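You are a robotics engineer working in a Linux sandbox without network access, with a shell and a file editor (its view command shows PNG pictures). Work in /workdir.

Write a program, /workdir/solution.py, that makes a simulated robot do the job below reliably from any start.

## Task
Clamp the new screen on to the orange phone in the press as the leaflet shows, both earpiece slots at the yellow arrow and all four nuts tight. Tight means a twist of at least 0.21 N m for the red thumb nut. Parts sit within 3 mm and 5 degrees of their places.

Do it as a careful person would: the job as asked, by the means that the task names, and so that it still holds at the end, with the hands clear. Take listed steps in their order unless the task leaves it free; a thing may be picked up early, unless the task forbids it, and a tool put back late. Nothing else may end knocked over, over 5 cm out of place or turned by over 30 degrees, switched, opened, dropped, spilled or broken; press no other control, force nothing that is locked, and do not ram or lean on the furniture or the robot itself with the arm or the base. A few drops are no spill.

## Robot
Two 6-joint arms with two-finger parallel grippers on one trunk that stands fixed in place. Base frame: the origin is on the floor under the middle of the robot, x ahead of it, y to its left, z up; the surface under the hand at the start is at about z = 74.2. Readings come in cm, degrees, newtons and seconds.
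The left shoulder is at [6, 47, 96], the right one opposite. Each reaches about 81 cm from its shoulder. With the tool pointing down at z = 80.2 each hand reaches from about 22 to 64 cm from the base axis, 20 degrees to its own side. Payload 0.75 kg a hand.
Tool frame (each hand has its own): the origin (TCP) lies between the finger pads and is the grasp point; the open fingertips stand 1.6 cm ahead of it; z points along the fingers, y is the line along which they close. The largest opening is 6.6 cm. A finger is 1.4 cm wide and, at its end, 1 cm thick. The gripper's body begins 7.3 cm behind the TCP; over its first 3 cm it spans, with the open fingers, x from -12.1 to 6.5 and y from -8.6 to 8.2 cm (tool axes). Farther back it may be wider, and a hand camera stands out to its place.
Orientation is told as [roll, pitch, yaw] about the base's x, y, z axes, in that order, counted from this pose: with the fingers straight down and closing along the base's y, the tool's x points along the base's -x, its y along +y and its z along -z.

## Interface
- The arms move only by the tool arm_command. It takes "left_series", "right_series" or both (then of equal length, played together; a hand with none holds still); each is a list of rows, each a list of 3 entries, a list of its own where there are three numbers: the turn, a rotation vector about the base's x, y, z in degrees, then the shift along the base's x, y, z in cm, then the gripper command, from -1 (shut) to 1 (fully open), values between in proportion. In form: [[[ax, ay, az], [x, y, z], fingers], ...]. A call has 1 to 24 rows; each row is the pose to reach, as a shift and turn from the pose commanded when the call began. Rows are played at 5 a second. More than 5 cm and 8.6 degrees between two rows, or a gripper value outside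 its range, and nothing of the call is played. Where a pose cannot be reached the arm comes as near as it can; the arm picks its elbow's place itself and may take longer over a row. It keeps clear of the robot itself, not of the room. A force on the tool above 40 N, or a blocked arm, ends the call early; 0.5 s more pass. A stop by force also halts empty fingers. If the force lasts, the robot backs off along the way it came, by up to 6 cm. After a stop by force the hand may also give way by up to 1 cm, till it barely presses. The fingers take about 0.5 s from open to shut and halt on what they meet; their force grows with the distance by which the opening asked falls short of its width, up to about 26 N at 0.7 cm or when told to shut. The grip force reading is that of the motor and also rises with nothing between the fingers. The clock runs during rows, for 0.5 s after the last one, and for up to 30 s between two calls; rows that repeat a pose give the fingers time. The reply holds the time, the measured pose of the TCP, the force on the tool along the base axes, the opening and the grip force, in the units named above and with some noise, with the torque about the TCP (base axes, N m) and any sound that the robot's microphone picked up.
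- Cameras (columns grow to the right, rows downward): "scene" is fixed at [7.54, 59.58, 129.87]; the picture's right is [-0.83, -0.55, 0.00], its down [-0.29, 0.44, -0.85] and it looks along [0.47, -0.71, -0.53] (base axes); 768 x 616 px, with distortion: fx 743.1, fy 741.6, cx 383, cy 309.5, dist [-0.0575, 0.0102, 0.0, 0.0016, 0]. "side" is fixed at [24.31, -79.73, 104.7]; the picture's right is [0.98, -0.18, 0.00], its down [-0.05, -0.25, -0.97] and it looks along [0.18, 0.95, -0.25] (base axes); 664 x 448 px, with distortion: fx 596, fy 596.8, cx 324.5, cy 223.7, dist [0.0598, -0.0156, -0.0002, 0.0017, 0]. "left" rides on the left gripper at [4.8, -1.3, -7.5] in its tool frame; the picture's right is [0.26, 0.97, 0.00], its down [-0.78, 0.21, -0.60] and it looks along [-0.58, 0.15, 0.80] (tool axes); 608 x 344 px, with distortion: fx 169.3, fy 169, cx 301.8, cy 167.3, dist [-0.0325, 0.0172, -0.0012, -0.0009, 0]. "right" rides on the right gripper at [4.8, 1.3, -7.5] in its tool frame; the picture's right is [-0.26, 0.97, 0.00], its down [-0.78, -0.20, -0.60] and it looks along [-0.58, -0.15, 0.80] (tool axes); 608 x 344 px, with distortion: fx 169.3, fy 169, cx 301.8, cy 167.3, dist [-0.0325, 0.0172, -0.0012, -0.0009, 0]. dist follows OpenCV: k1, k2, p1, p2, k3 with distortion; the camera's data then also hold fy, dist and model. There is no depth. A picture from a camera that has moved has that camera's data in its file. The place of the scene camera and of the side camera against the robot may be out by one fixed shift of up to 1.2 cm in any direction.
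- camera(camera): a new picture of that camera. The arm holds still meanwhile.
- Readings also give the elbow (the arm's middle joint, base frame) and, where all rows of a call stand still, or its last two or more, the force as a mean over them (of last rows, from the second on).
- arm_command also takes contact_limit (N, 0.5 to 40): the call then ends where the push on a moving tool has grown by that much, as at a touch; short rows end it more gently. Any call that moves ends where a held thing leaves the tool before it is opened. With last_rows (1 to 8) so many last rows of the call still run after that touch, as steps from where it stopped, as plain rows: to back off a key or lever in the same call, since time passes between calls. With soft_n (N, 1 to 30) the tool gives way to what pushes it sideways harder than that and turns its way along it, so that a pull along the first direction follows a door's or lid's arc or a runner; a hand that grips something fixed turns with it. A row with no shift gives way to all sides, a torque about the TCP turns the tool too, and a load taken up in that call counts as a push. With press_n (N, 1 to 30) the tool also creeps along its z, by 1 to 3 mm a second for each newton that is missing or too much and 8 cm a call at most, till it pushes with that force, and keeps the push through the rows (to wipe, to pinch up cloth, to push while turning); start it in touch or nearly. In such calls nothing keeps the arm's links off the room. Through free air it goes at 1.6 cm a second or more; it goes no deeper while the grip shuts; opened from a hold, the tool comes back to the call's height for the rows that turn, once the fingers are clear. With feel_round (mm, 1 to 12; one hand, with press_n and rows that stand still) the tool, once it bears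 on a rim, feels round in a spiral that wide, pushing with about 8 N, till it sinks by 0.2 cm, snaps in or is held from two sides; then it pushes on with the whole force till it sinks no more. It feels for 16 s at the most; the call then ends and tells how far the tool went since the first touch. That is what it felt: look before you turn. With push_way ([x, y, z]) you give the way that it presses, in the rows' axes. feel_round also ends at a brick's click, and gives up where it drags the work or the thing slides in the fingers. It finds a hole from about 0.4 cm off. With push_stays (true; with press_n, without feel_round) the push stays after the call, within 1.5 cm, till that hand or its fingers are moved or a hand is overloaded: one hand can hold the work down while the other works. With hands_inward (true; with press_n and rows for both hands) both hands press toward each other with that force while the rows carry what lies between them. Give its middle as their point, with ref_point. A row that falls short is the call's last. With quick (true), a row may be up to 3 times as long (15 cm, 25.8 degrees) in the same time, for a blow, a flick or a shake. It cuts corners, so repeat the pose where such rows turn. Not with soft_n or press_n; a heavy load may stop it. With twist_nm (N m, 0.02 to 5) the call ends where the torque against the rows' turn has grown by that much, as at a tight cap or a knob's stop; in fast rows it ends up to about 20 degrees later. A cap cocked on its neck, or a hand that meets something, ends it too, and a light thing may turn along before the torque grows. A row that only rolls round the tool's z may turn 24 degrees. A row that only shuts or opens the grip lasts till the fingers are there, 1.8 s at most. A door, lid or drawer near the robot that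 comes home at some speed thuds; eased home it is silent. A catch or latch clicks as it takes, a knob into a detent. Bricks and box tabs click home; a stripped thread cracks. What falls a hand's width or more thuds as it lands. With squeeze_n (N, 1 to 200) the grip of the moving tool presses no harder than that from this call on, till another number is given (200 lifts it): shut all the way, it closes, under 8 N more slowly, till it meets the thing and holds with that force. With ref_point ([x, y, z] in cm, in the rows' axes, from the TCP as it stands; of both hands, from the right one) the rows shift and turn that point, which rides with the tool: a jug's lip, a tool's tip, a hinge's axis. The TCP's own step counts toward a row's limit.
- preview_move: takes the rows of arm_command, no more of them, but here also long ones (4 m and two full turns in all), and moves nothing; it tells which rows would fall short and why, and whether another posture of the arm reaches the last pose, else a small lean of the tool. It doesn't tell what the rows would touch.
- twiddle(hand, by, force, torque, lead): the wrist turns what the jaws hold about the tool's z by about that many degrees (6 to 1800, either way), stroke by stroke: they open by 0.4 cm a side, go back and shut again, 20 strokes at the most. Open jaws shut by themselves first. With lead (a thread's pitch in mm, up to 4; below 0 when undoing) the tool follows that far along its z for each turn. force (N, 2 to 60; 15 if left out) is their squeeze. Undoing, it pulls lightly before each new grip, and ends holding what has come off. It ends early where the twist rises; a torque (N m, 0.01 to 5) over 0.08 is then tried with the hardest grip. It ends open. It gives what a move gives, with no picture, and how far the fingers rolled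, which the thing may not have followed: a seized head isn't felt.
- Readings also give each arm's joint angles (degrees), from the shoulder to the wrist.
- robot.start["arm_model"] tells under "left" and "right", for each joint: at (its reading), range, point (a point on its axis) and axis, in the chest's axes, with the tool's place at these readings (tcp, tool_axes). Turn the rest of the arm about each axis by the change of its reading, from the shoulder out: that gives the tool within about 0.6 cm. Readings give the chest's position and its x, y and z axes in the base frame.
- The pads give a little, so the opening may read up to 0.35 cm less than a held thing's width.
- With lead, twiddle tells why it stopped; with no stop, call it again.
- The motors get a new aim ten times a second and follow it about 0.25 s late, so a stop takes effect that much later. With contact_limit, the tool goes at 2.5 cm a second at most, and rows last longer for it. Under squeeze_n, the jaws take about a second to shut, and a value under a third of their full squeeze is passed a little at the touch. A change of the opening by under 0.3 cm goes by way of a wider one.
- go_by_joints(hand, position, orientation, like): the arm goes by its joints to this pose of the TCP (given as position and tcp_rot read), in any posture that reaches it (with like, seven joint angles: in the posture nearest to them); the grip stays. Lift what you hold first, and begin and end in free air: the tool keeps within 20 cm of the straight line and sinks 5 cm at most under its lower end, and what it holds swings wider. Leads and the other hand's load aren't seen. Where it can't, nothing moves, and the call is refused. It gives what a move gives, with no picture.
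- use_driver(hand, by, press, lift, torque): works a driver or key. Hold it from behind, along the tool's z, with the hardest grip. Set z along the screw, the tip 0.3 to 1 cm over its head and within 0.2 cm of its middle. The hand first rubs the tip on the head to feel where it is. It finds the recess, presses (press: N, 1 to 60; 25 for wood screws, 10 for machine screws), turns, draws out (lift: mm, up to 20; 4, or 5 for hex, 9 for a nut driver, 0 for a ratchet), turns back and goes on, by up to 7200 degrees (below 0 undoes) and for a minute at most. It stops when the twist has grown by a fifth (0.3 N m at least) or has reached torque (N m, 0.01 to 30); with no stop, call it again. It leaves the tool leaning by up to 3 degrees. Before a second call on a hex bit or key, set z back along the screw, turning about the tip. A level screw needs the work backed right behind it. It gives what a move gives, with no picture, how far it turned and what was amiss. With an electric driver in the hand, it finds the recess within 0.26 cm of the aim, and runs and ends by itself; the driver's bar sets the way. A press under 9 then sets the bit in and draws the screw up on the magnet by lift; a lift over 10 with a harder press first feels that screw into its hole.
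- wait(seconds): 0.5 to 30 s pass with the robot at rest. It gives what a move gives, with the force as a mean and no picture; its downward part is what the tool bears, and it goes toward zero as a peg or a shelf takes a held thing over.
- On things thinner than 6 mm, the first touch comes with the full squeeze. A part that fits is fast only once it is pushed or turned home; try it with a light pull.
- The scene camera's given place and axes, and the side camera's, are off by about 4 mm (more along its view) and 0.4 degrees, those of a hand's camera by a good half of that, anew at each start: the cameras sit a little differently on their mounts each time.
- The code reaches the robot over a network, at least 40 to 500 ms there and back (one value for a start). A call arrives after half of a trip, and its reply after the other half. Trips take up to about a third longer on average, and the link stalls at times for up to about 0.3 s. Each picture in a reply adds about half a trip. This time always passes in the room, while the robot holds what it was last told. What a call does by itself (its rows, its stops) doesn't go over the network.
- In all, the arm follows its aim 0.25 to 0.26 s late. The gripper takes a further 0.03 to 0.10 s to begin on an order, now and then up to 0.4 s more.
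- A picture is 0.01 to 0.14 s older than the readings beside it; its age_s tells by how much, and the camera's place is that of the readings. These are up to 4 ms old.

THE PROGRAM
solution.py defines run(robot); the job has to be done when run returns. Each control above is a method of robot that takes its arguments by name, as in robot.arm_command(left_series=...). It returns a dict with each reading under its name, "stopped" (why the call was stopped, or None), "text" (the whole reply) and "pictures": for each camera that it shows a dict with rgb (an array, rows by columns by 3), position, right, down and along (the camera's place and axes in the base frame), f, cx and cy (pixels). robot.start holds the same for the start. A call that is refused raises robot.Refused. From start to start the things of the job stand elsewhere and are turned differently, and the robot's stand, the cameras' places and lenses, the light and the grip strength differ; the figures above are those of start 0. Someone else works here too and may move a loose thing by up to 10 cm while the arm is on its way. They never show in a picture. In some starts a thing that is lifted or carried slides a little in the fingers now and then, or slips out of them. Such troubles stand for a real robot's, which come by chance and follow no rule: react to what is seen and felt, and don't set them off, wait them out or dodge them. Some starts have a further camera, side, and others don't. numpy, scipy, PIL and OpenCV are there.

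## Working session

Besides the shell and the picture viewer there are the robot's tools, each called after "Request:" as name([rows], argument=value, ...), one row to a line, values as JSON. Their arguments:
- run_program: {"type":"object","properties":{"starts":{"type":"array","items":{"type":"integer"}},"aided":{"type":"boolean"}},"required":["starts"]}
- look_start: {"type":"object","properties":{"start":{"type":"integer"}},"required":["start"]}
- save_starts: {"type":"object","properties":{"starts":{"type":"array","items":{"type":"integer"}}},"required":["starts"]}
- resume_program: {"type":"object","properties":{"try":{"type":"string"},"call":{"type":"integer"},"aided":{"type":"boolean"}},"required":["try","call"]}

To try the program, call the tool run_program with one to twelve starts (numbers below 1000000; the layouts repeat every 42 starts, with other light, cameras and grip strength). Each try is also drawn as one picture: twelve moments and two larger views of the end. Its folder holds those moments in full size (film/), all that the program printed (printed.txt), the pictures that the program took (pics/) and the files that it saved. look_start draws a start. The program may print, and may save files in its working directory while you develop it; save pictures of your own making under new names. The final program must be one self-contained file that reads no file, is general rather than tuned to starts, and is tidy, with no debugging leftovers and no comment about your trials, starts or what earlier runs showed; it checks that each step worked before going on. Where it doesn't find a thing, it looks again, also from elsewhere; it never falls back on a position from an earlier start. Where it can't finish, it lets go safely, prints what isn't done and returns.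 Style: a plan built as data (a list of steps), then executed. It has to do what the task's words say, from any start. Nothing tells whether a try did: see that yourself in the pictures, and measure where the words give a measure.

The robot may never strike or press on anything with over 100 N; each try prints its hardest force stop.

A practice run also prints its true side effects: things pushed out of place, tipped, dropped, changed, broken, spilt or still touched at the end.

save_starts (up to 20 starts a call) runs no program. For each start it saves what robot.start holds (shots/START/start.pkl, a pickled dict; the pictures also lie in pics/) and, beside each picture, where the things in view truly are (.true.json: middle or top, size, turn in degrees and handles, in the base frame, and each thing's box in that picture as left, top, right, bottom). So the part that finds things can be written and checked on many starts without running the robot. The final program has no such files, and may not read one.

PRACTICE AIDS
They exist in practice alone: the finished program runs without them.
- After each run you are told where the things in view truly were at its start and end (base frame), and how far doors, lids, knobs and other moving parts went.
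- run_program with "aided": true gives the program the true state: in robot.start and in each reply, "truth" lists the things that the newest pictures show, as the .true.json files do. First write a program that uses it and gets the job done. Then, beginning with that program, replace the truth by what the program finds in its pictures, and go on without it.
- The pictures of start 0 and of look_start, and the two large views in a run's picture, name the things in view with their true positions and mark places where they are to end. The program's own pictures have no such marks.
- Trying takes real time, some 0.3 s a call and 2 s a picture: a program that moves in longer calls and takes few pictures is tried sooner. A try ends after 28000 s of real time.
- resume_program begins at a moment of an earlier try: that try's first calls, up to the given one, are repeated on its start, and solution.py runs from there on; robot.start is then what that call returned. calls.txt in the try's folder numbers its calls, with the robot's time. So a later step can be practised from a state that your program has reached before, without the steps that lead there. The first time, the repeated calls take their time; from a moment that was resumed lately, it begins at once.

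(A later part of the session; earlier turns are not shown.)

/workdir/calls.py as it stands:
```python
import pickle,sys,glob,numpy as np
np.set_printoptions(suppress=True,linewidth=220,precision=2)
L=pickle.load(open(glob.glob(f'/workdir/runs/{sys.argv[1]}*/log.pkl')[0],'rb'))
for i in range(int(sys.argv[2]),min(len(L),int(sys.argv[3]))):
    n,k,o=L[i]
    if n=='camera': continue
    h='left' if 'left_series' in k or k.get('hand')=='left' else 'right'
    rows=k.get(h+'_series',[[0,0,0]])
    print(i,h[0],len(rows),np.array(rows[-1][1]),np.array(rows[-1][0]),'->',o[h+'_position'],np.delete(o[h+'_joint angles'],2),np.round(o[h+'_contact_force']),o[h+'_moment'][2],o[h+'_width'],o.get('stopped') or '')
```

```bash
cd /workdir; cat > lg <<'EOF'
#!/bin/bash
# lg RUN_START [pattern to drop]
grep -v '^  File\|^    [a-z~^]\|^ *[~^]' /workdir/runs/$1*/log.txt | grep -v "${2:-  v.* ok }" | uniq -f2 | cut -c1-${W:-170}
EOF
./lg 018_start2; ./lg 018_start3
```

```text
CHECKPOINT 0 call 0 STEP find the parts t=0
   v7 right plate FAIL 0.47 107/302 0.00
CHECKPOINT 1 call 17 STEP lay the phone in the press t=49
#17 t=49 route phone [40.53 15.81 74.22] yaw 175 cost 0.07  left lean 5 skew [0. 0. 0.] w 5.75
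#25 t=62 down phone miss [-0.35 0.01 0.07 0.17 0.83 0.5 ] w 6.57 Fz 4.80 tips [0.05 0.03] z 0.03 tilt 0.2
#28 t=65 lifted phone miss [-0.37 0.01 0.1  0.3  1.13 0.38] w 5.80 Fz -7.90 tips [0.04 0.02] z 1.95 tilt 1.1
  align 0.07 looks 4
#41 t=86 hover phone miss [-0.04 0.02 0.59 0.19 0.04 0.18] w 5.80 Fz 1.50 tips [0.04 0.03] in press [-0.02 -0.04 2.44 -0.04 0.19 0.18]
#43 t=88 seated phone miss [-0.03 -0.07 0.09 -0.69 -0.29 -0.14] w 5.80 Fz 7.20 tips [0.05 0.03] in press [ 0.09 -0.02 1.94 0.29 -0.69 -0.14]
#46 t=91 left phone miss [0. 0. 0. 0. 0. 0.] w 6.60 Fz -6.30 tips [3.63 3.65] in press [ 0.08 -0.02 1.89 -0.14 0.04 -0.11]
CHECKPOINT 2 call 46 STEP lay the screen on the phone t=91
#46 t=91 route screen [58.04 18.12 75.4 ] yaw 67 cost 1.12  left lean 5 skew [0. 0. 0.] w 5.75
  align 0.15 looks 3
#57 t=105 down screen miss [-0.35 0.04 -0.01 0.39 0.54 -0.28] w 6.60 Fz 3.40 tips [-0.27 -0.35] z 1.20 tilt 0.1
#60 t=109 lifted screen miss [-0.03 -0.16 -0.01 0.54 0.81 0.33] w 5.71 Fz -6.70 tips [-0.26 -0.35] z 3.20 tilt 0.6
#66 t=121 hover screen miss [-0.05 -0.04 0.15 0.12 0.17 0.09] w 5.71 Fz 2.60 tips [-0.25 -0.35] in press [ 0.04 -0.05 3.18 -0.17 0.12 0.09]
#68 t=123 seated screen miss [-0.09 0.03 -0.14 0.22 0.26 0.09] w 5.71 Fz 5.70 tips [-0.25 -0.36] in press [-0.03 -0.1  2.9 -0.26 0.22 0.09]
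#71 t=126 left screen miss [0. 0. 0. 0. 0. 0.] w 6.58 Fz -6.00 tips [3.97 3.84] in press [-0.02 0.02 2.39 -0.38 -0.09 -0.23]
CHECKPOINT 3 call 71 STEP lay the plate on the screen t=126
#71 t=126 route plate [56.14 -6.77 74.17] yaw 76 cost 1.06  right lean 20 skew [0. 0. 0.] w 1.75
   v30 right plate FAIL 0.07 15/290 0.00
   v30 right plate FAIL 0.18 37/302 0.00
#75 t=138 TROUBLE lay the plate on the screen : the plate is not where it was
#79 t=145 route plate [ 53.95 -12.7  74.19] yaw 77 cost 0.16  right lean 5 skew [0. 0. 0.] w 1.75
#88 t=158 down plate miss [-0.01 0.01 -0.05 -0.05 0.08 -0.12] w 4.61 Fz 4.70 tips [1.55 1.56] z -0.02 tilt 0.4
#91 t=162 lifted plate miss [-0.01 -0.05 -0.17 0.28 0.11 -0.28] w 1.77 Fz -9.20 tips [1.43 1.43] z 1.45 tilt 0.6
  align 0.06 looks 7
#108 t=186 hover plate miss [ 0.07 -0.01 2.  0.01 0.19 0.01] w 1.77 Fz 2.50 tips [1.37 1.37] in press [ 0.01 0.06 4.9 -0.19 0.01 0.01]
#110 t=189 seated plate miss [-0.06 0.08 0.  -0.26 -0.48 0.25] w 1.77 Fz 5.90 tips [1.38 1.37] in press [-0.07 -0.04 2.9  0.47 -0.27 0.25]
#113 t=193 left plate miss [0. 0. 0. 0. 0. 0.] w 2.76 Fz -7.30 tips [4.89 4.84] in press [-0.07 -0.07 2.87 -0.57 0.01 0.11]
CHECKPOINT 4 call 113 STEP screw a nut on to stud 1 t=193
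#113 t=193 route nut 2 [ 45.42 -14.46 74.2 ] yaw 2 cost 0.04  right lean 0 skew [0. 0. 0.] w 2.65
  align 0.19 looks 4
#127 t=214 down nut 2 miss [-0.1 -0.12 -0.19 -0.19 0.2 -0.43] w 4.34 Fz 3.50 tips [0.21 0.21] z -0.02 tilt 0.1
#130 t=218 lifted nut 2 miss [-0.16 -0.06 -0.17 0.11 0.52 -0.24] w 2.51 Fz -8.10 tips [0.23 0.21] z 1.73 tilt 0.7
#138 t=230 hover nut 2 miss [ 0.02 0.02 0.45 -0.11 -0.15 -0.11] w 2.51 Fz 2.90 tips [0.2 0.18] in press [ 5.04 4.47 5.03 0.08 -0.18 59.89]
#140 t=232 seated nut 2 miss [ 0.06 -0.01 -0.03 -0.17 0.03 0.38] w 2.51 Fz 11.60 tips [0.22 0.2 ] in press [ 5.06 4.51 4.55 -0.12 -0.13 60.38]
#143 t=235 left nut 2 miss [0. 0. 0. 0. 0. 0.] w 3.53 Fz -6.20 tips [3.24 3.23] in press [ 5.09 4.53 4.49 -0.39 -0.34 61.25]
#143 t=235 stroke right lean 0 sweep 335.00
  align 0.12 looks 4
#160 t=271   twist nut 2 335 z 4.57 Mz 0.10 w 2.54 F [ -9. -11.  0.] P [39.54 0.11] -89.7 
  align 0.05 looks 3
#170 t=290   twist nut 2 335 z 4.42 Mz 0.06 w 2.71 F [-12. -14. -0.] P [39.41 0.02] -90.7 
#178 t=307   twist nut 2 335 z 4.30 Mz 0.05 w 2.65 F [-3. -1. -2.] P [39.41 0.01] -90.7 
#186 t=324   twist nut 2 335 z 4.17 Mz 0.06 w 2.53 F [-6. -5. 1.] P [39.39 -0.02] -91.0 
  align 0.08 looks 4
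#197 t=346   twist nut 2 237 z 4.06 Mz 0.08 w 2.67 F [3. 2. 0.] P [39.29 -0.07] -91.8 
CHECKPOINT 5 call 201 STEP screw a nut on to stud 2 t=353
#201 t=353 route nut 3 [ 35.39 -12.7  74.21] yaw 2 cost 0.17  right lean 5 skew [0. 0. 0.] w 2.65
#212 t=371 down nut 3 miss [-0.03 -0.23 -0.14 -0.13 0.48 0.36] w 4.39 Fz 4.80 tips [0.26 0.24] z -0.00 tilt 0.0
#215 t=375 lifted nut 3 miss [-0.22 -0.19 -0.18 -0.42 0.31 0.09] w 2.70 Fz -7.80 tips [0.21 0.21] z 2.09 tilt 0.5
  align 0.02 looks 3
#226 t=395 hover nut 3 miss [-0.03 0.01 0.52 -0.06 -0.3 -0.12] w 2.70 Fz 4.30 tips [0.26 0.28] in press [ -5.05 -4.47  5.1  0.3  0.11 -60.12]
#228 t=397 seated nut 3 miss [-0.06 0.01 -0.14 0.05 -0.08 0.59] w 2.70 Fz 4.60 tips [0.27 0.29] in press [ -5.06 -4.5  4.44  0.04  0.09 -59.41]
#231 t=401 left nut 3 miss [0. 0. 0. 0. 0. 0.] w 3.74 Fz -7.20 tips [3.16 3.15] in press [ -5.07 -4.53  4.46 -0.15  0.05 -60.25]
#231 t=401 stroke left lean 0 sweep 335.00
#244 t=428   twist nut 3 335 z 4.52 Mz -0.18 w 2.71 F [-2. 1. -0.] P [39.31 -0.08] -92.0 
#244 t=428 TROUBLE screw a nut on to stud 2 : row 1 steps farther than a row can; nothing moved
#244 t=428 TROUBLE recover : row 1 steps farther than a row can; nothing moved
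#244 t=428 stroke left lean 0 sweep 335.00
#244 t=428 TROUBLE screw a nut on to stud 2 : row 1 steps farther than a row can; nothing moved
#244 t=428 TROUBLE recover : row 1 steps farther than a row can; nothing moved
#244 t=428 stroke left lean 0 sweep 335.00
#244 t=428 TROUBLE screw a nut on to stud 2 : row 1 steps farther than a row can; nothing moved
#244 t=428 TROUBLE recover : row 1 steps farther than a row can; nothing moved
#244 t=428 stroke left lean 0 sweep 335.00
#244 t=428 TROUBLE screw a nut on to stud 2 : row 1 steps farther than a row can; nothing moved
#244 t=428 TROUBLE recover : row 1 steps farther than a row can; nothing moved
#244 t=428 stroke left lean 0 sweep 335.00
#244 t=428 TROUBLE screw a nut on to stud 2 : row 1 steps farther than a row can; nothing moved
#244 t=428 TROUBLE recover : row 1 steps farther than a row can; nothing moved
#244 t=428 stroke left lean 0 sweep 335.00
#244 t=428 TROUBLE screw a nut on to stud 2 : row 1 steps farther than a row can; nothing moved
#244 t=428 TROUBLE recover : row 1 steps farther than a row can; nothing moved
#244 t=428 TROUBLE withdraw : row 1 steps farther than a row can; nothing moved
CHECKPOINT end call 244
CHECKPOINT 0 call 0 STEP find the parts t=0
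   v2 side phone FAIL 0.43 109/252 0.00
   v7 right phone FAIL 0.64 152/252 0.00
   v7 right screen FAIL 0.44 95/216 0.00
CHECKPOINT 1 call 19 STEP lay the phone in the press t=52
#19 t=52 route phone [45.95 23.5 74.2 ] yaw -19 cost 0.75  left lean 15 skew [0. 0. 0.] w 5.75
  align 0.17 looks 4
#36 t=78 down phone miss [ 0.24 -0.04 0.07 -0.09 -0.26 -0.07] w 6.60 Fz 2.80 tips [0.07 0.07] z 0.01 tilt 0.1
#39 t=82 lifted phone miss [ 0.23 -0.06 0.12 -0.24 -0.14 -0.07] w 5.76 Fz -8.90 tips [0.08 0.06] z 2.25 tilt 1.0
#46 t=103 TROUBLE lay the phone in the press : the left arm was stopped: stopped in row 4 (left hand): the held thing left the tool; the commanded pose is now the measure
#50 t=108 route phone [46.2 -0.02 76.08] yaw -85 cost 0.51  left lean 15 skew [0. 0. 0.] w 5.75
  align 0.08 looks 5
#65 t=127 down phone miss [ 0.01 -0.09 -0.12 -0.16 -0.09 0.11] w 6.58 Fz 3.40 tips [-0.18 -0.17] z 1.78 tilt 0.1
#67 t=131 TROUBLE lay the phone in the press : the left arm was stopped: stopped in row 4 (left hand): the held thing left the tool; the commanded pose is now the measure
#71 t=136 route phone [46.29 -0.05 76.04] yaw -85 cost 0.52  left lean 15 skew [0. 0. 0.] w 5.75
  align 0.18 looks 3
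#82 t=152 down phone miss [ 0.2 -0.19 0.01 -0.38 -0.36 0.28] w 6.54 Fz 3.80 tips [-0.06 -0.02] z 1.78 tilt 0.2
#85 t=155 lifted phone miss [ 0.03 -0.2 -0.03 -0.4 -0.29 0.2 ] w 5.75 Fz -7.50 tips [-0.09 -0.07] z 3.26 tilt 0.6
  align 0.12 looks 5
#99 t=172 hover phone miss [-0.11 0.04 0.5  0.17 -0.12 0.06] w 5.75 Fz 1.80 tips [0.44 0.4 ] in press [-0.06 -0.1  2.35 0.13 0.16 0.06]
#101 t=174 seated phone miss [ 0.14 -0.23 0.32 -0.4 -0.41 -0.15] w 5.75 Fz 5.10 tips [0.44 0.39] in press [ 0.26 0.13 2.17 0.38 -0.44 -0.15]
  align 0.09 looks 7
#115 t=190 hover phone miss [ 0.11 -0.01 0.57 0.37 0.34 -0. ] w 5.75 Fz 2.10 tips [0.43 0.4 ] in press [ 0.01 0.09 2.42 -0.3  0.4  0. ]
#117 t=192 seated phone miss [ 0.2 -0.21 0.32 -0.12 -0.06 0.19] w 5.75 Fz 10.80 tips [0.44 0.39] in press [ 0.23 0.19 2.17 0.05 -0.13 0.19]
  align 0.06 looks 5
#127 t=203 hover phone miss [ 0.01 -0.05 0.76 -0.01 0.02 0.16] w 5.75 Fz 2.10 tips [0.44 0.4 ] in press [ 0.05 0.  2.61 -0.02 -0.01 0.16]
#129 t=205 seated phone miss [ 0.04 -0.06 -0.02 0.03 -0.16 -0.07] w 5.75 Fz 6.80 tips [0.44 0.39] in press [ 0.07 0.04 1.83 0.17 0.02 -0.07]
#132 t=208 left phone miss [0. 0. 0. 0. 0. 0.] w 6.58 Fz -5.50 tips [3.5 3.37] in press [ 0.07 0.05 1.86 0.42 -0.06 -0.06]
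CHECKPOINT 2 call 132 STEP lay the screen on the phone t=208
#132 t=208 route screen [60.85 23.8 74.25] yaw 90 cost 2.77 relay left lean 10 skew [0. 0. 0.] w 5.75
  align 0.07 looks 3
#143 t=222 down screen miss [-0.06 -0.11 -0.14 0.38 0.37 -0.12] w 6.58 Fz 2.50 tips [-0.2 -0.24] z 0.10 tilt 0.2
#146 t=226 lifted screen miss [ 0.03 -0.12 0.17 0.46 0.64 -0.06] w 5.74 Fz -5.50 tips [-0.1 -0.16] z 2.33 tilt 0.3
#152 t=236 aside screen miss [0. 0. 0. 0. 0. 0.] w 6.60 Fz -7.00 tips [4.31 4.24] z -0.02 tilt 0.0
#152 t=236 route screen [52.02 22.09 74.18] yaw 100 cost 0.49  left lean 15 skew [0. 0. 0.] w 5.75
  align 0.17 looks 3
#164 t=257 down screen miss [-0.05 0.06 0.01 0.45 0.18 0.17] w 6.59 Fz 5.00 tips [0.03 0.04] z -0.02 tilt 0.1
#167 t=260 lifted screen miss [-0.01 0.03 0.33 0.31 0.2 -0. ] w 5.72 Fz -6.90 tips [0.02 0.03] z 2.00 tilt 0.7
  align 0.09 looks 5
#182 t=285 hover screen miss [ 0.06 -0.07 0.32 0.08 0.07 -0.07] w 5.72 Fz 4.20 tips [0.04 0.04] in press [ 0.07 0.05 3.03 -0.06 0.09 -0.07]
#184 t=287 seated screen miss [ 0.13 -0.16 -0.11 -0.23 -0.08 0.03] w 5.72 Fz 6.10 tips [0.04 0.04] in press [ 0.18 0.11 2.59 0.06 -0.23 0.03]
  align 0.06 looks 4
#192 t=296 hover screen miss [-0.03 -0.05 0.43 -0.12 0.02 0.03] w 5.72 Fz 3.60 tips [0.03 0.04] in press [ 0.05 -0.03 3.14 -0.03 -0.12 0.03]
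#194 t=297 seated screen miss [-0.01 -0.09 -0.15 -0.25 -0.08 0.12] w 5.72 Fz 6.00 tips [0.04 0.04] in press [ 0.1 -0.02 2.56 0.05 -0.26 0.12]
#197 t=301 left screen miss [0. 0. 0. 0. 0. 0.] w 6.61 Fz -5.60 tips [3.54 3.56] in press [ 0.1  0.05 2.38 -0.17 0.2  0.02]
CHECKPOINT 3 call 197 STEP lay the plate on the screen t=301
#197 t=301 route plate [61.92 1.57 74.18] yaw 90 cost 5.66  left lean 40 skew [-0. -0. 40.] w 1.75
  align 0.19 looks 4
#210 t=316 down plate miss [ 0.01 -0.4  0.01 -0.14 0.06 -0.23] w 6.61 Fz 4.50 tips [1.62 1.6 ] z -0.11 tilt 0.4
#213 t=320 lifted plate miss [ 0.22  1.32  0.12 -2.21 -0.11 -39.82] w 1.75 Fz -10.40 tips [1.69 1.69] z 1.00 tilt 2.7
  align 0.10 looks 3
#223 t=333 hover plate miss [-0.03 -0.01 1.8  0.21 0.18 0.42] w 1.75 Fz 1.20 tips [1.64 1.65] in press [ -0.   -0.03  4.69  -0.35  -0.25 -179.58]
#225 t=335 seated plate miss [ 0.14 -0.02 0.33 -0.13 0.34 0.02] w 1.75 Fz 12.00 tips [1.65 1.66] in press [  0.04  0.12  3.23  0.15  -0.56 -179.98]
  align 0.10 looks 4
#233 t=344 hover plate miss [-0.02 -0.05 2.14 -0.04 0.03 -0.32] w 1.73 Fz 1.90 tips [1.64 1.65] in press [ 0.05 -0.04  5.04 -0.06  0.06 179.68]
#235 t=347 seated plate miss [ 0.01 -0.03 -0.09 0.  0.13 -0.02] w 1.75 Fz 6.60 tips [1.63 1.64] in press [ 0.03  0.   2.81  0.02  0.2 179.98]
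#238 t=350 left plate miss [0. 0. 0. 0. 0. 0.] w 2.77 Fz -8.20 tips [5.3 5.33] in press [  0.04  -0.02  2.78  0.11  -0.89 -179.91]
CHECKPOINT 4 call 238 STEP screw a nut on to stud 1 t=350
#238 t=350 route nut 2 [ 43.52 -23.07 74.2 ] yaw 8 cost 0.38  right lean 10 skew [0. 0. 0.] w 2.65
  align 0.07 looks 5
#256 t=375 down nut 2 miss [-0.19 -0.24 -0.22 -0.55 0.23 -0.91] w 4.40 Fz 5.80 tips [0.17 0.19] z 0.01 tilt 0.0
#259 t=379 lifted nut 2 miss [-0.26 -0.15 -0.22 -0.21 -0.05 -0.72] w 2.67 Fz -6.60 tips [0.17 0.18] z 1.89 tilt 0.9
#268 t=394 hover nut 2 miss [-0.07 0.03 0.3  0.1 -0.41 0.26] w 2.67 Fz 2.00 tips [0.25 0.25] in press [ 5.01  4.4  4.87  0.31  0.33 -74.74]
#270 t=395 seated nut 2 miss [-0.06 -0.03 -0.09 0.39 -0.95 0.31] w 2.71 Fz 0.70 tips [0.25 0.25] in press [ 5.07  4.42  4.49  0.65  0.9 -74.69]
#273 t=398 left nut 2 miss [0. 0. 0. 0. 0. 0.] w 3.70 Fz -1.30 tips [5.95 6.01] in press [ 5.06  4.37  4.4  0.59 -0.06 -74.69]
#273 t=398 stroke right lean -15 sweep 135.00
#285 t=420   twist nut 2 135 z 4.49 Mz -0.02 w 2.57 F [ -9. -10.  2.] P [46.29 -0.35] -84.5 stopped in row 21 (right hand): the force on the tool passed
#287 t=426 TROUBLE screw a nut on to stud 1 : the right arm was stopped: stopped in row 21 (right hand): the force on the tool passed its limit at 40 N (the readings are 
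#289 t=429 stroke right lean -15 sweep 135.00
   v117 right nut 2 FAIL 0.12 6/50 0.00
   v117 right nut 2 FAIL 0.11 6/50 0.00
#292 t=432 TROUBLE screw a nut on to stud 1 : the nut 2 is not where it was
   v119 right press FAIL 0.14 35/393 0.00
   v119 right plate FAIL 0.42 33/78 0.00
#298 t=439 route nut 1 [ 39.34 -18.51 74.21] yaw 3 cost 0.31  right lean 10 skew [0. 0. 0.] w 2.65
   v120 right nut 2 FAIL 0.28 13/50 0.00
#305 t=449 down nut 1 miss [ 0.06 0.09 -0.01 0.13 -0.02 -0.45] w 4.35 Fz 4.10 tips [0.39 0.38] z -0.00 tilt 0.0
#308 t=452 lifted nut 1 miss [ 0.01 0.04 0.01 0.43 0.13 -0.53] w 2.71 Fz -7.90 tips [0.42 0.41] z 2.07 tilt 1.1
#326 t=479 TROUBLE screw a nut on to stud 1 : the right arm was stopped: stopped in row 4 (right hand): the force on the tool passed its limit at 40 N (the readings are f
#330 t=484 stroke right lean -15 sweep 135.00
  align 0.10 looks 4
#346 t=517   twist nut 1 136 z 4.53 Mz 0.02 w 0.95 F [ -9. -11.  4.] P [46.27 -0.34] -84.6 stopped in row 21 (right hand): the force on the tool passed
  align 0.25 looks 4
#357 t=537   twist nut 1 135 z 4.45 Mz 0.08 w 2.53 F [-14. -17.  1.] P [46.02 -0.54] -86.5 
  align 0.32 looks 4
#368 t=559   twist nut 1 135 z 4.40 Mz 0.10 w 2.56 F [-11. -16. -0.] P [46.01 -0.53] -86.5 
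  align 0.06 looks 4
#379 t=580   twist nut 1 135 z 4.34 Mz 0.07 w 2.55 F [-15. -18.  1.] P [46.03 -0.53] -86.4 
#384 t=593   twist nut 1 135 z 4.29 Mz 0.10 w 2.54 F [-12. -16.  2.] P [46.02 -0.55] -86.5 
  align 0.16 looks 4
#395 t=614   twist nut 1 135 z 4.22 Mz 0.10 w 2.55 F [-14. -17.  1.] P [46.02 -0.54] -86.5 
  align 0.14 looks 3
#404 t=632   twist nut 1 135 z 4.14 Mz 0.08 w 2.55 F [-15. -18.  0.] P [46.02 -0.57] -86.4 
  align 0.10 looks 4
#415 t=653   twist nut 1 135 z 4.10 Mz 0.07 w 2.55 F [-13. -17. -0.] P [45.96 -0.6 ] -86.9 
#420 t=667   twist nut 1 135 z 4.06 Mz 0.13 w 2.54 F [-13. -16. -0.] P [45.97 -0.62] -86.8 
#425 t=679   twist nut 1 110 z 4.00 Mz 0.07 w 2.54 F [ -9. -12. -0.] P [45.98 -0.61] -86.8 
CHECKPOINT 5 call 429 STEP screw a nut on to stud 2 t=686
#429 t=686 route nut 4 [ 39.43 -12.83 74.21] yaw 6 cost 0.41  right lean 10 skew [0. 0. 0.] w 2.65
   v166 right plate FAIL 0.58 30/78 0.00
#437 t=696 down nut 4 miss [ 0.16 0.16 0.01 0.21 -0.28 0.78] w 4.43 Fz 4.10 tips [0.41 0.41] z 0.00 tilt 0.0
#440 t=700 lifted nut 4 miss [ 0.21 0.3  0.24 -0.14 -0.58 1.18] w 2.71 Fz -8.00 tips [0.63 0.65] z 2.04 tilt 0.9
  align 0.10 looks 7
#459 t=728 hover nut 4 miss [-0.06 -0.07 0.36 -0.05 0.13 0.25] w 2.71 Fz 0.80 tips [0.6 0.64] in press [ -4.98 -4.52  4.93 -0.13 -0.06 -14.75]
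#461 t=729 seated nut 4 miss [ 0.16 0.02 -0.15 -0.7  0.33 -0.85] w 2.65 Fz 5.00 tips [0.62 0.65] in press [ -5.03 -4.3  4.42 -0.28 -0.72 -15.85]
#464 t=733 left nut 4 miss [0. 0. 0. 0. 0. 0.] w 3.65 Fz -6.80 tips [4.34 4.38] in press [ -4.97 -4.42  4.48 -0.41 -1.43 -15.84]
#464 t=733 stroke left lean 0 sweep 335.00
#478 t=758   twist nut 4 -4 z 4.54 Mz 0.00 w 2.67 F [ 3. -4. 0.] P [46.03 -0.67] -87.0 stopped in row 2 (left hand): the torque grew by the amount 
  align 0.69 looks 4
#490 t=772   twist nut 4 335 z 4.54 Mz -0.22 w 2.66 F [2. 1. 0.] P [46.04 -0.66] -87.1 
#490 t=772 TROUBLE screw a nut on to stud 2 : row 1 steps farther than a row can; nothing moved
#490 t=772 TROUBLE recover : row 1 steps farther than a row can; nothing moved
#490 t=772 stroke left lean 0 sweep 335.00
#490 t=772 TROUBLE screw a nut on to stud 2 : row 1 steps farther than a row can; nothing moved
#490 t=772 TROUBLE recover : row 1 steps farther than a row can; nothing moved
#490 t=772 stroke left lean 0 sweep 335.00
#490 t=772 TROUBLE screw a nut on to stud 2 : row 1 steps farther than a row can; nothing moved
#490 t=772 TROUBLE recover : row 1 steps farther than a row can; nothing moved
#490 t=772 stroke left lean 0 sweep 335.00
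#490 t=772 TROUBLE screw a nut on to stud 2 : row 1 steps farther than a row can; nothing moved
#490 t=772 TROUBLE recover : row 1 steps farther than a row can; nothing moved
#490 t=772 stroke left lean 0 sweep 335.00
#490 t=772 TROUBLE screw a nut on to stud 2 : row 1 steps farther than a row can; nothing moved
#490 t=772 TROUBLE recover : row 1 steps farther than a row can; nothing moved
#490 t=772 stroke left lean 0 sweep 335.00
#490 t=772 TROUBLE screw a nut on to stud 2 : row 1 steps farther than a row can; nothing moved
#490 t=772 TROUBLE recover : row 1 steps farther than a row can; nothing moved
#490 t=772 TROUBLE withdraw : row 1 steps farther than a row can; nothing moved
CHECKPOINT end call 490
```

```bash
cd /workdir && python calls.py 018_start3 268 292; python calls.py 018_start3 318 348;  python calls.py 018_start2 232 246
```

```text
269 r 3 [ 0.42 -0.25 -0.28] [-0.14  0.29 -0.59] -> [51.07, -4.17, 80.66] [  44.    62.4   35.8   -1.5   72.7 -157.2] [-17. -15.   1.] 0.07 2.71 
271 r 2 [0.04 0.17 0.68] [ 0.34 -0.49  0.31] -> [51.21, -4.09, 81.26] [  44.    62.4   34.5   -1.6   73.7 -157. ] [-15. -14.   0.] -0.02 3.7 
272 r 6 [0.13 0.14 5.53] [ 0.83 -0.94  0.38] -> [51.55, -3.72, 86.27] [  44.    61.8   26.4   -1.4   81.4 -157.6] [-7. -7. -1.] -0.04 3.7 
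274 r 1 [-0.15 -0.14 -1.47] [-1.21  1.24  0.03] -> [51.36, -3.89, 85.19] [  44.    63.3   25.2   -1.4   82.5 -157.6] [-8. -8. -0.] 0.01 4.02 
275 r 19 [-0.37 -0.57 -2.65] [ 11.76  28.53 -87.36] -> [50.7, -4.72, 81.26] [ 38.3  65.7  29.1  16.2  80.8 -76. ] [23. 18. -4.] 0.12 4.0 
276 r 4 [0.51 0.96 4.24] [ 1.84 -3.62  0.17] -> [51.48, -3.83, 85.49] [ 38.7  63.6  25.3  15.5  82.5 -74.5] [20. 15. -2.] 0.06 4.01 
278 r 8 [-0.58 -0.47 -4.21] [-1.97  3.16  1.12] -> [51.19, -4.19, 83.02] [ 38.4  66.7  23.8  15.9  83.5 -75.5] [-13. -11.   2.] -0.05 4.01 
280 r 4 [0.39 0.14 0.22] [ 1.2  -1.52 -0.69] -> [51.14, -4.18, 81.34] [ 38.4  67.1  26.3  16.1  80.8 -75.9] [23. 18. -5.] 0.08 4.01 
282 r 8 [-0.36 -0.26 -1.87] [-0.98  1.03 -0.11] -> [51.07, -4.42, 80.93] [ 38.4  64.9  31.5  16.   77.4 -76.5] [4. 3. 2.] 0.01 4.01 
284 r 5 [ 0.28 -0.02  0.81] [ 0.2  -0.61 -0.25] -> [51.18, -4.34, 81.33] [ 38.4  65.2  29.9  16.   78.4 -76.2] [18. 14.  4.] 0.07 2.72 
285 r 21 [-0.62  0.52 -0.42] [   2.07    7.59 -133.59] -> [51.21, -3.39, 84.94] [ 48.   67.6  18.1 -12.8  86.4  70. ] [ -9. -10.   2.] -0.02 2.57 stopped in row 21 (right hand): the force on the tool passed its limit at 40 N (the readings are from after the stop); the commanded pose is now the measured one
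286 r 2 [0.18 0.2  1.29] [ 0.97 -0.87 -0.  ] -> [51.36, -3.27, 85.42] [ 48.   67.2  18.  -12.8  86.1  70.3] [-3. -5. -1.] 0.01 4.08 
287 r 21 [ 0.08 -1.05 -4.08] [ -4.47  -8.12 133.72] -> [51.96, -3.77, 86.53] [ 38.2  67.3  16.3  16.2  87.3 -73.7] [-1. -2.  5.] 0.11 4.08 stopped in row 21 (right hand): the force on the tool passed its limit at 40 N (the readings are from after the stop); the commanded pose is now the measured one
288 r 2 [0.18 0.14 1.29] [ 0.8  -1.02 -0.  ] -> [51.74, -3.98, 85.63] [ 38.2  63.8  24.9  16.3  82.6 -74.9] [13. 11. -4.] -0.03 5.28 
289 r 5 [-0.35 -0.28  1.1 ] [-0.6   0.77 -0.04] -> [51.46, -4.11, 88.14] [ 38.2  62.7  22.2  16.4  86.3 -73.8] [-10.  -9.  -2.] -0.06 5.28 
290 r 5 [-0.36  0.01 -4.21] [-1.98  0.92  1.2 ] -> [51.14, -4.26, 83.86] [ 38.5  64.6  26.5  15.7  82.4 -75.7] [-12.  -9.  -0.] -0.09 3.98 
291 r 2 [ 0.18  0.09 -0.01] [ 0.17 -0.03 -1.11] -> [51.27, -4.19, 83.4] [ 38.5  65.4  25.7  15.5  82.3 -74.8] [9. 7. 1.] 0.06 3.98 
318 r 8 [0.03 0.13 0.4 ] [-0.39  0.14 -0.21] -> [50.99, -3.81, 81.49] [ 42.6  62.9  33.2   4.1  75.  156.2] [-6. -7.  1.] 0.01 2.71 
320 r 8 [-0.05 -0.36  0.07] [ 0.03  0.34 -0.84] -> [50.84, -4.37, 81.01] [ 42.3  61.5  36.8   4.1  73.2 156.8] [ -9. -10.  -1.] 0.0 2.72 
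322 r 8 [0.04 0.19 0.53] [-1.16  0.69 -0.57] -> [50.84, -3.91, 82.22] [ 42.8  64.2  29.    3.4  79.2 158.1] [6. 4. 3.] 0.03 2.71 
324 r 8 [ 0.12 -0.22 -0.69] [-0.88  0.72 -0.36] -> [51.05, -4.09, 81.0] [ 42.5  68.5  22.7   3.3  82.7 158.5] [6. 6. 0.] 0.01 2.64 
326 r 8 [0.3  0.38 2.44] [ 0.85 -1.34  0.06] -> [51.12, -4.21, 83.03] [ 42.6  68.   19.9   2.9  86.  157.6] [-0.  0.  2.] 0.0 0.85 stopped in row 4 (right hand): the force on the tool passed its limit at 40 N (the readings are from after the stop); the commanded pose is now the measured one
327 r 2 [0.23 0.21 1.28] [ 0.88 -0.96 -0.  ] -> [50.98, -4.23, 82.59] [ 42.7  67.3  22.    2.8  84.6 157.7] [ 6.  4. -5.] -0.01 2.07 
328 r 5 [-0.23 -0.21  1.57] [-0.46  0.54 -0.16] -> [51.01, -4.12, 85.99] [ 42.7  67.   16.1   2.9  89.8 157.9] [-8. -7.  1.] -0.03 2.07 
329 r 7 [-0.54 -0.51  5.4 ] [ 0.75 -0.96  0.36] -> [50.41, -4.7, 89.75] [ 42.7  62.9  17.1   2.7  93.1 157.9] [ 9.  9. -4.] 0.01 2.07 
331 r 23 [ 0.38  0.11 -4.77] [ -1.9  -16.65 113.27] -> [50.55, -4.53, 84.93] [40.6 66.6 19.4  9.4 89.3 40.9] [15. 13. -4.] 0.03 3.98 
332 r 23 [ 0.63  0.12 -1.42] [  7.86 -27.68 109.38] -> [51.18, -4.4, 84.14] [ 38.3  64.7  25.7  16.   83.4 -75.6] [ 7.  6. -1.] -0.03 3.98 
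333 r 3 [ 0.02 -0.21 -1.03] [-0.24  0.28 -0.15] -> [51.11, -4.68, 82.5] [ 38.1  64.9  28.3  16.1  81.3 -76.5] [24. 19. -4.] 0.07 3.98 
335 r 8 [-0.49  0.35 -0.78] [-1.14  0.72  0.45] -> [51.03, -4.42, 83.4] [ 38.4  65.4  25.6  15.7  83.3 -76. ] [-17. -14.   0.] -0.06 3.98 
337 r 5 [ 0.38  0.04 -1.47] [ 0.38 -0.76 -0.93] -> [51.35, -4.22, 81.64] [ 38.4  66.4  27.   15.6  80.2 -76.1] [6. 5. 2.] 0.05 3.98 
339 r 8 [-0.33 -0.28 -1.27] [-0.79  0.99  0.05] -> [51.11, -4.64, 80.31] [ 38.4  66.6  28.9  15.3  79.1 -76.1] [10.  8. -0.] 0.06 3.98 
341 r 9 [0.16 0.17 1.12] [ 0.83 -0.54  0.02] -> [51.29, -4.29, 81.72] [ 38.3  66.1  27.5  15.9  80.1 -76. ] [6. 5. 2.] 0.07 3.98 
343 r 8 [-0.01 -0.15 -0.3 ] [-0.27 -0.19  0.09] -> [51.29, -4.58, 81.07] [ 38.2  65.6  29.6  15.6  78.8 -76.5] [9. 7. 1.] 0.08 3.98 
345 r 5 [ 0.29 -0.01  0.8 ] [ 0.22 -0.62 -0.31] -> [51.26, -4.47, 81.83] [ 38.4  65.5  28.4  15.4  80.  -76.1] [10.  7.  3.] 0.03 2.57 
346 r 21 [-0.78  0.5   0.01] [   2.13    6.77 -134.41] -> [51.01, -3.62, 85.11] [ 48.1  67.6  17.7 -13.   87.5  70.3] [ -9. -11.   4.] 0.02 0.95 stopped in row 21 (right hand): the force on the tool passed its limit at 40 N (the readings are from after the stop); the commanded pose is now the measured one
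347 r 2 [0.18 0.2  1.28] [ 0.97 -0.87  0.  ] -> [50.99, -3.58, 85.23] [ 48.1  66.4  19.8 -12.9  86.3  70.6] [-7. -8. -2.] 0.03 3.97 
232 r 1 [-0.02 -0.03  0.69] [-0.01  0.   -0.06] -> [35.26, 3.35, 83.84] [  61.8   56.7   40.5   -5.8   82.5 -145.4] [ 1.  2. -7.] 0.03 3.74 
233 r 17 [  5.62 -25.61  11.08] [  5.94  -0.14 -92.2 ] -> [41.34, -21.6, 96.57] [ 38.1  17.   85.5  -5.3  78.4 -76.4] [12. 10.  1.] 0.0 3.74 
234 r 16 [-11.95 -19.38   0.25] [  2.1   -1.54 -80.27] -> [29.3, -40.86, 97.78] [ 17.7 -18.6 125.4  -3.8  75.4 -16.6] [9. 4. 3.] 0.01 3.74 
235 l 14 [  7.89 -17.12  -4.52] [-0.75  8.17 76.58] -> [37.28, 22.46, 92.9] [ 35.6  11.7 100.6   5.4  67.6  78.3] [-8.  5. -1.] -0.07 4.0 
236 l 14 [ -3.53 -17.75 -10.34] [ 2.55  5.54 70.02] -> [33.87, 4.9, 82.43] [ 55.   38.2  78.6   4.3  61.9 167.9] [-7. 12.  3.] -0.04 4.0 
238 l 8 [-0.08  0.11  0.38] [1.86 1.21 0.81] -> [34.16, 4.69, 83.2] [ 55.1  39.   75.5   3.7  65.5 169.3] [ 2. -3.  4.] -0.07 4.0 
240 l 5 [ 0.37  0.43 -2.34] [ 0.58 -0.38 -0.38] -> [34.2, 4.91, 80.79] [ 55.   41.   76.7   3.3  62.4 169.3] [-1.  1.  3.] 0.05 4.0 
242 l 5 [-0.06 -0.24  0.63] [-0.52 -0.42 -0.02] -> [34.19, 5.03, 80.73] [ 55.   41.1  76.7   3.2  62.6 169.3] [-2.  3.  1.] -0.06 2.71 
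243 l 13 [-0.01 -0.01  0.  ] [  -5.22   -8.32 -178.27] -> [34.18, 5.01, 80.73] [ 54.9  41.1  76.7   3.4  62.6 174.3] [-3.  4.  0.] -0.2 2.71 
244 l 12 [ 0.01  0.01 -0.  ] [  4.49   7.15 153.31] -> [34.18, 5.01, 80.74] [ 54.8  41.1  76.7   3.7  62.7 174.5] [-2.  1. -0.] -0.18 2.71 
```

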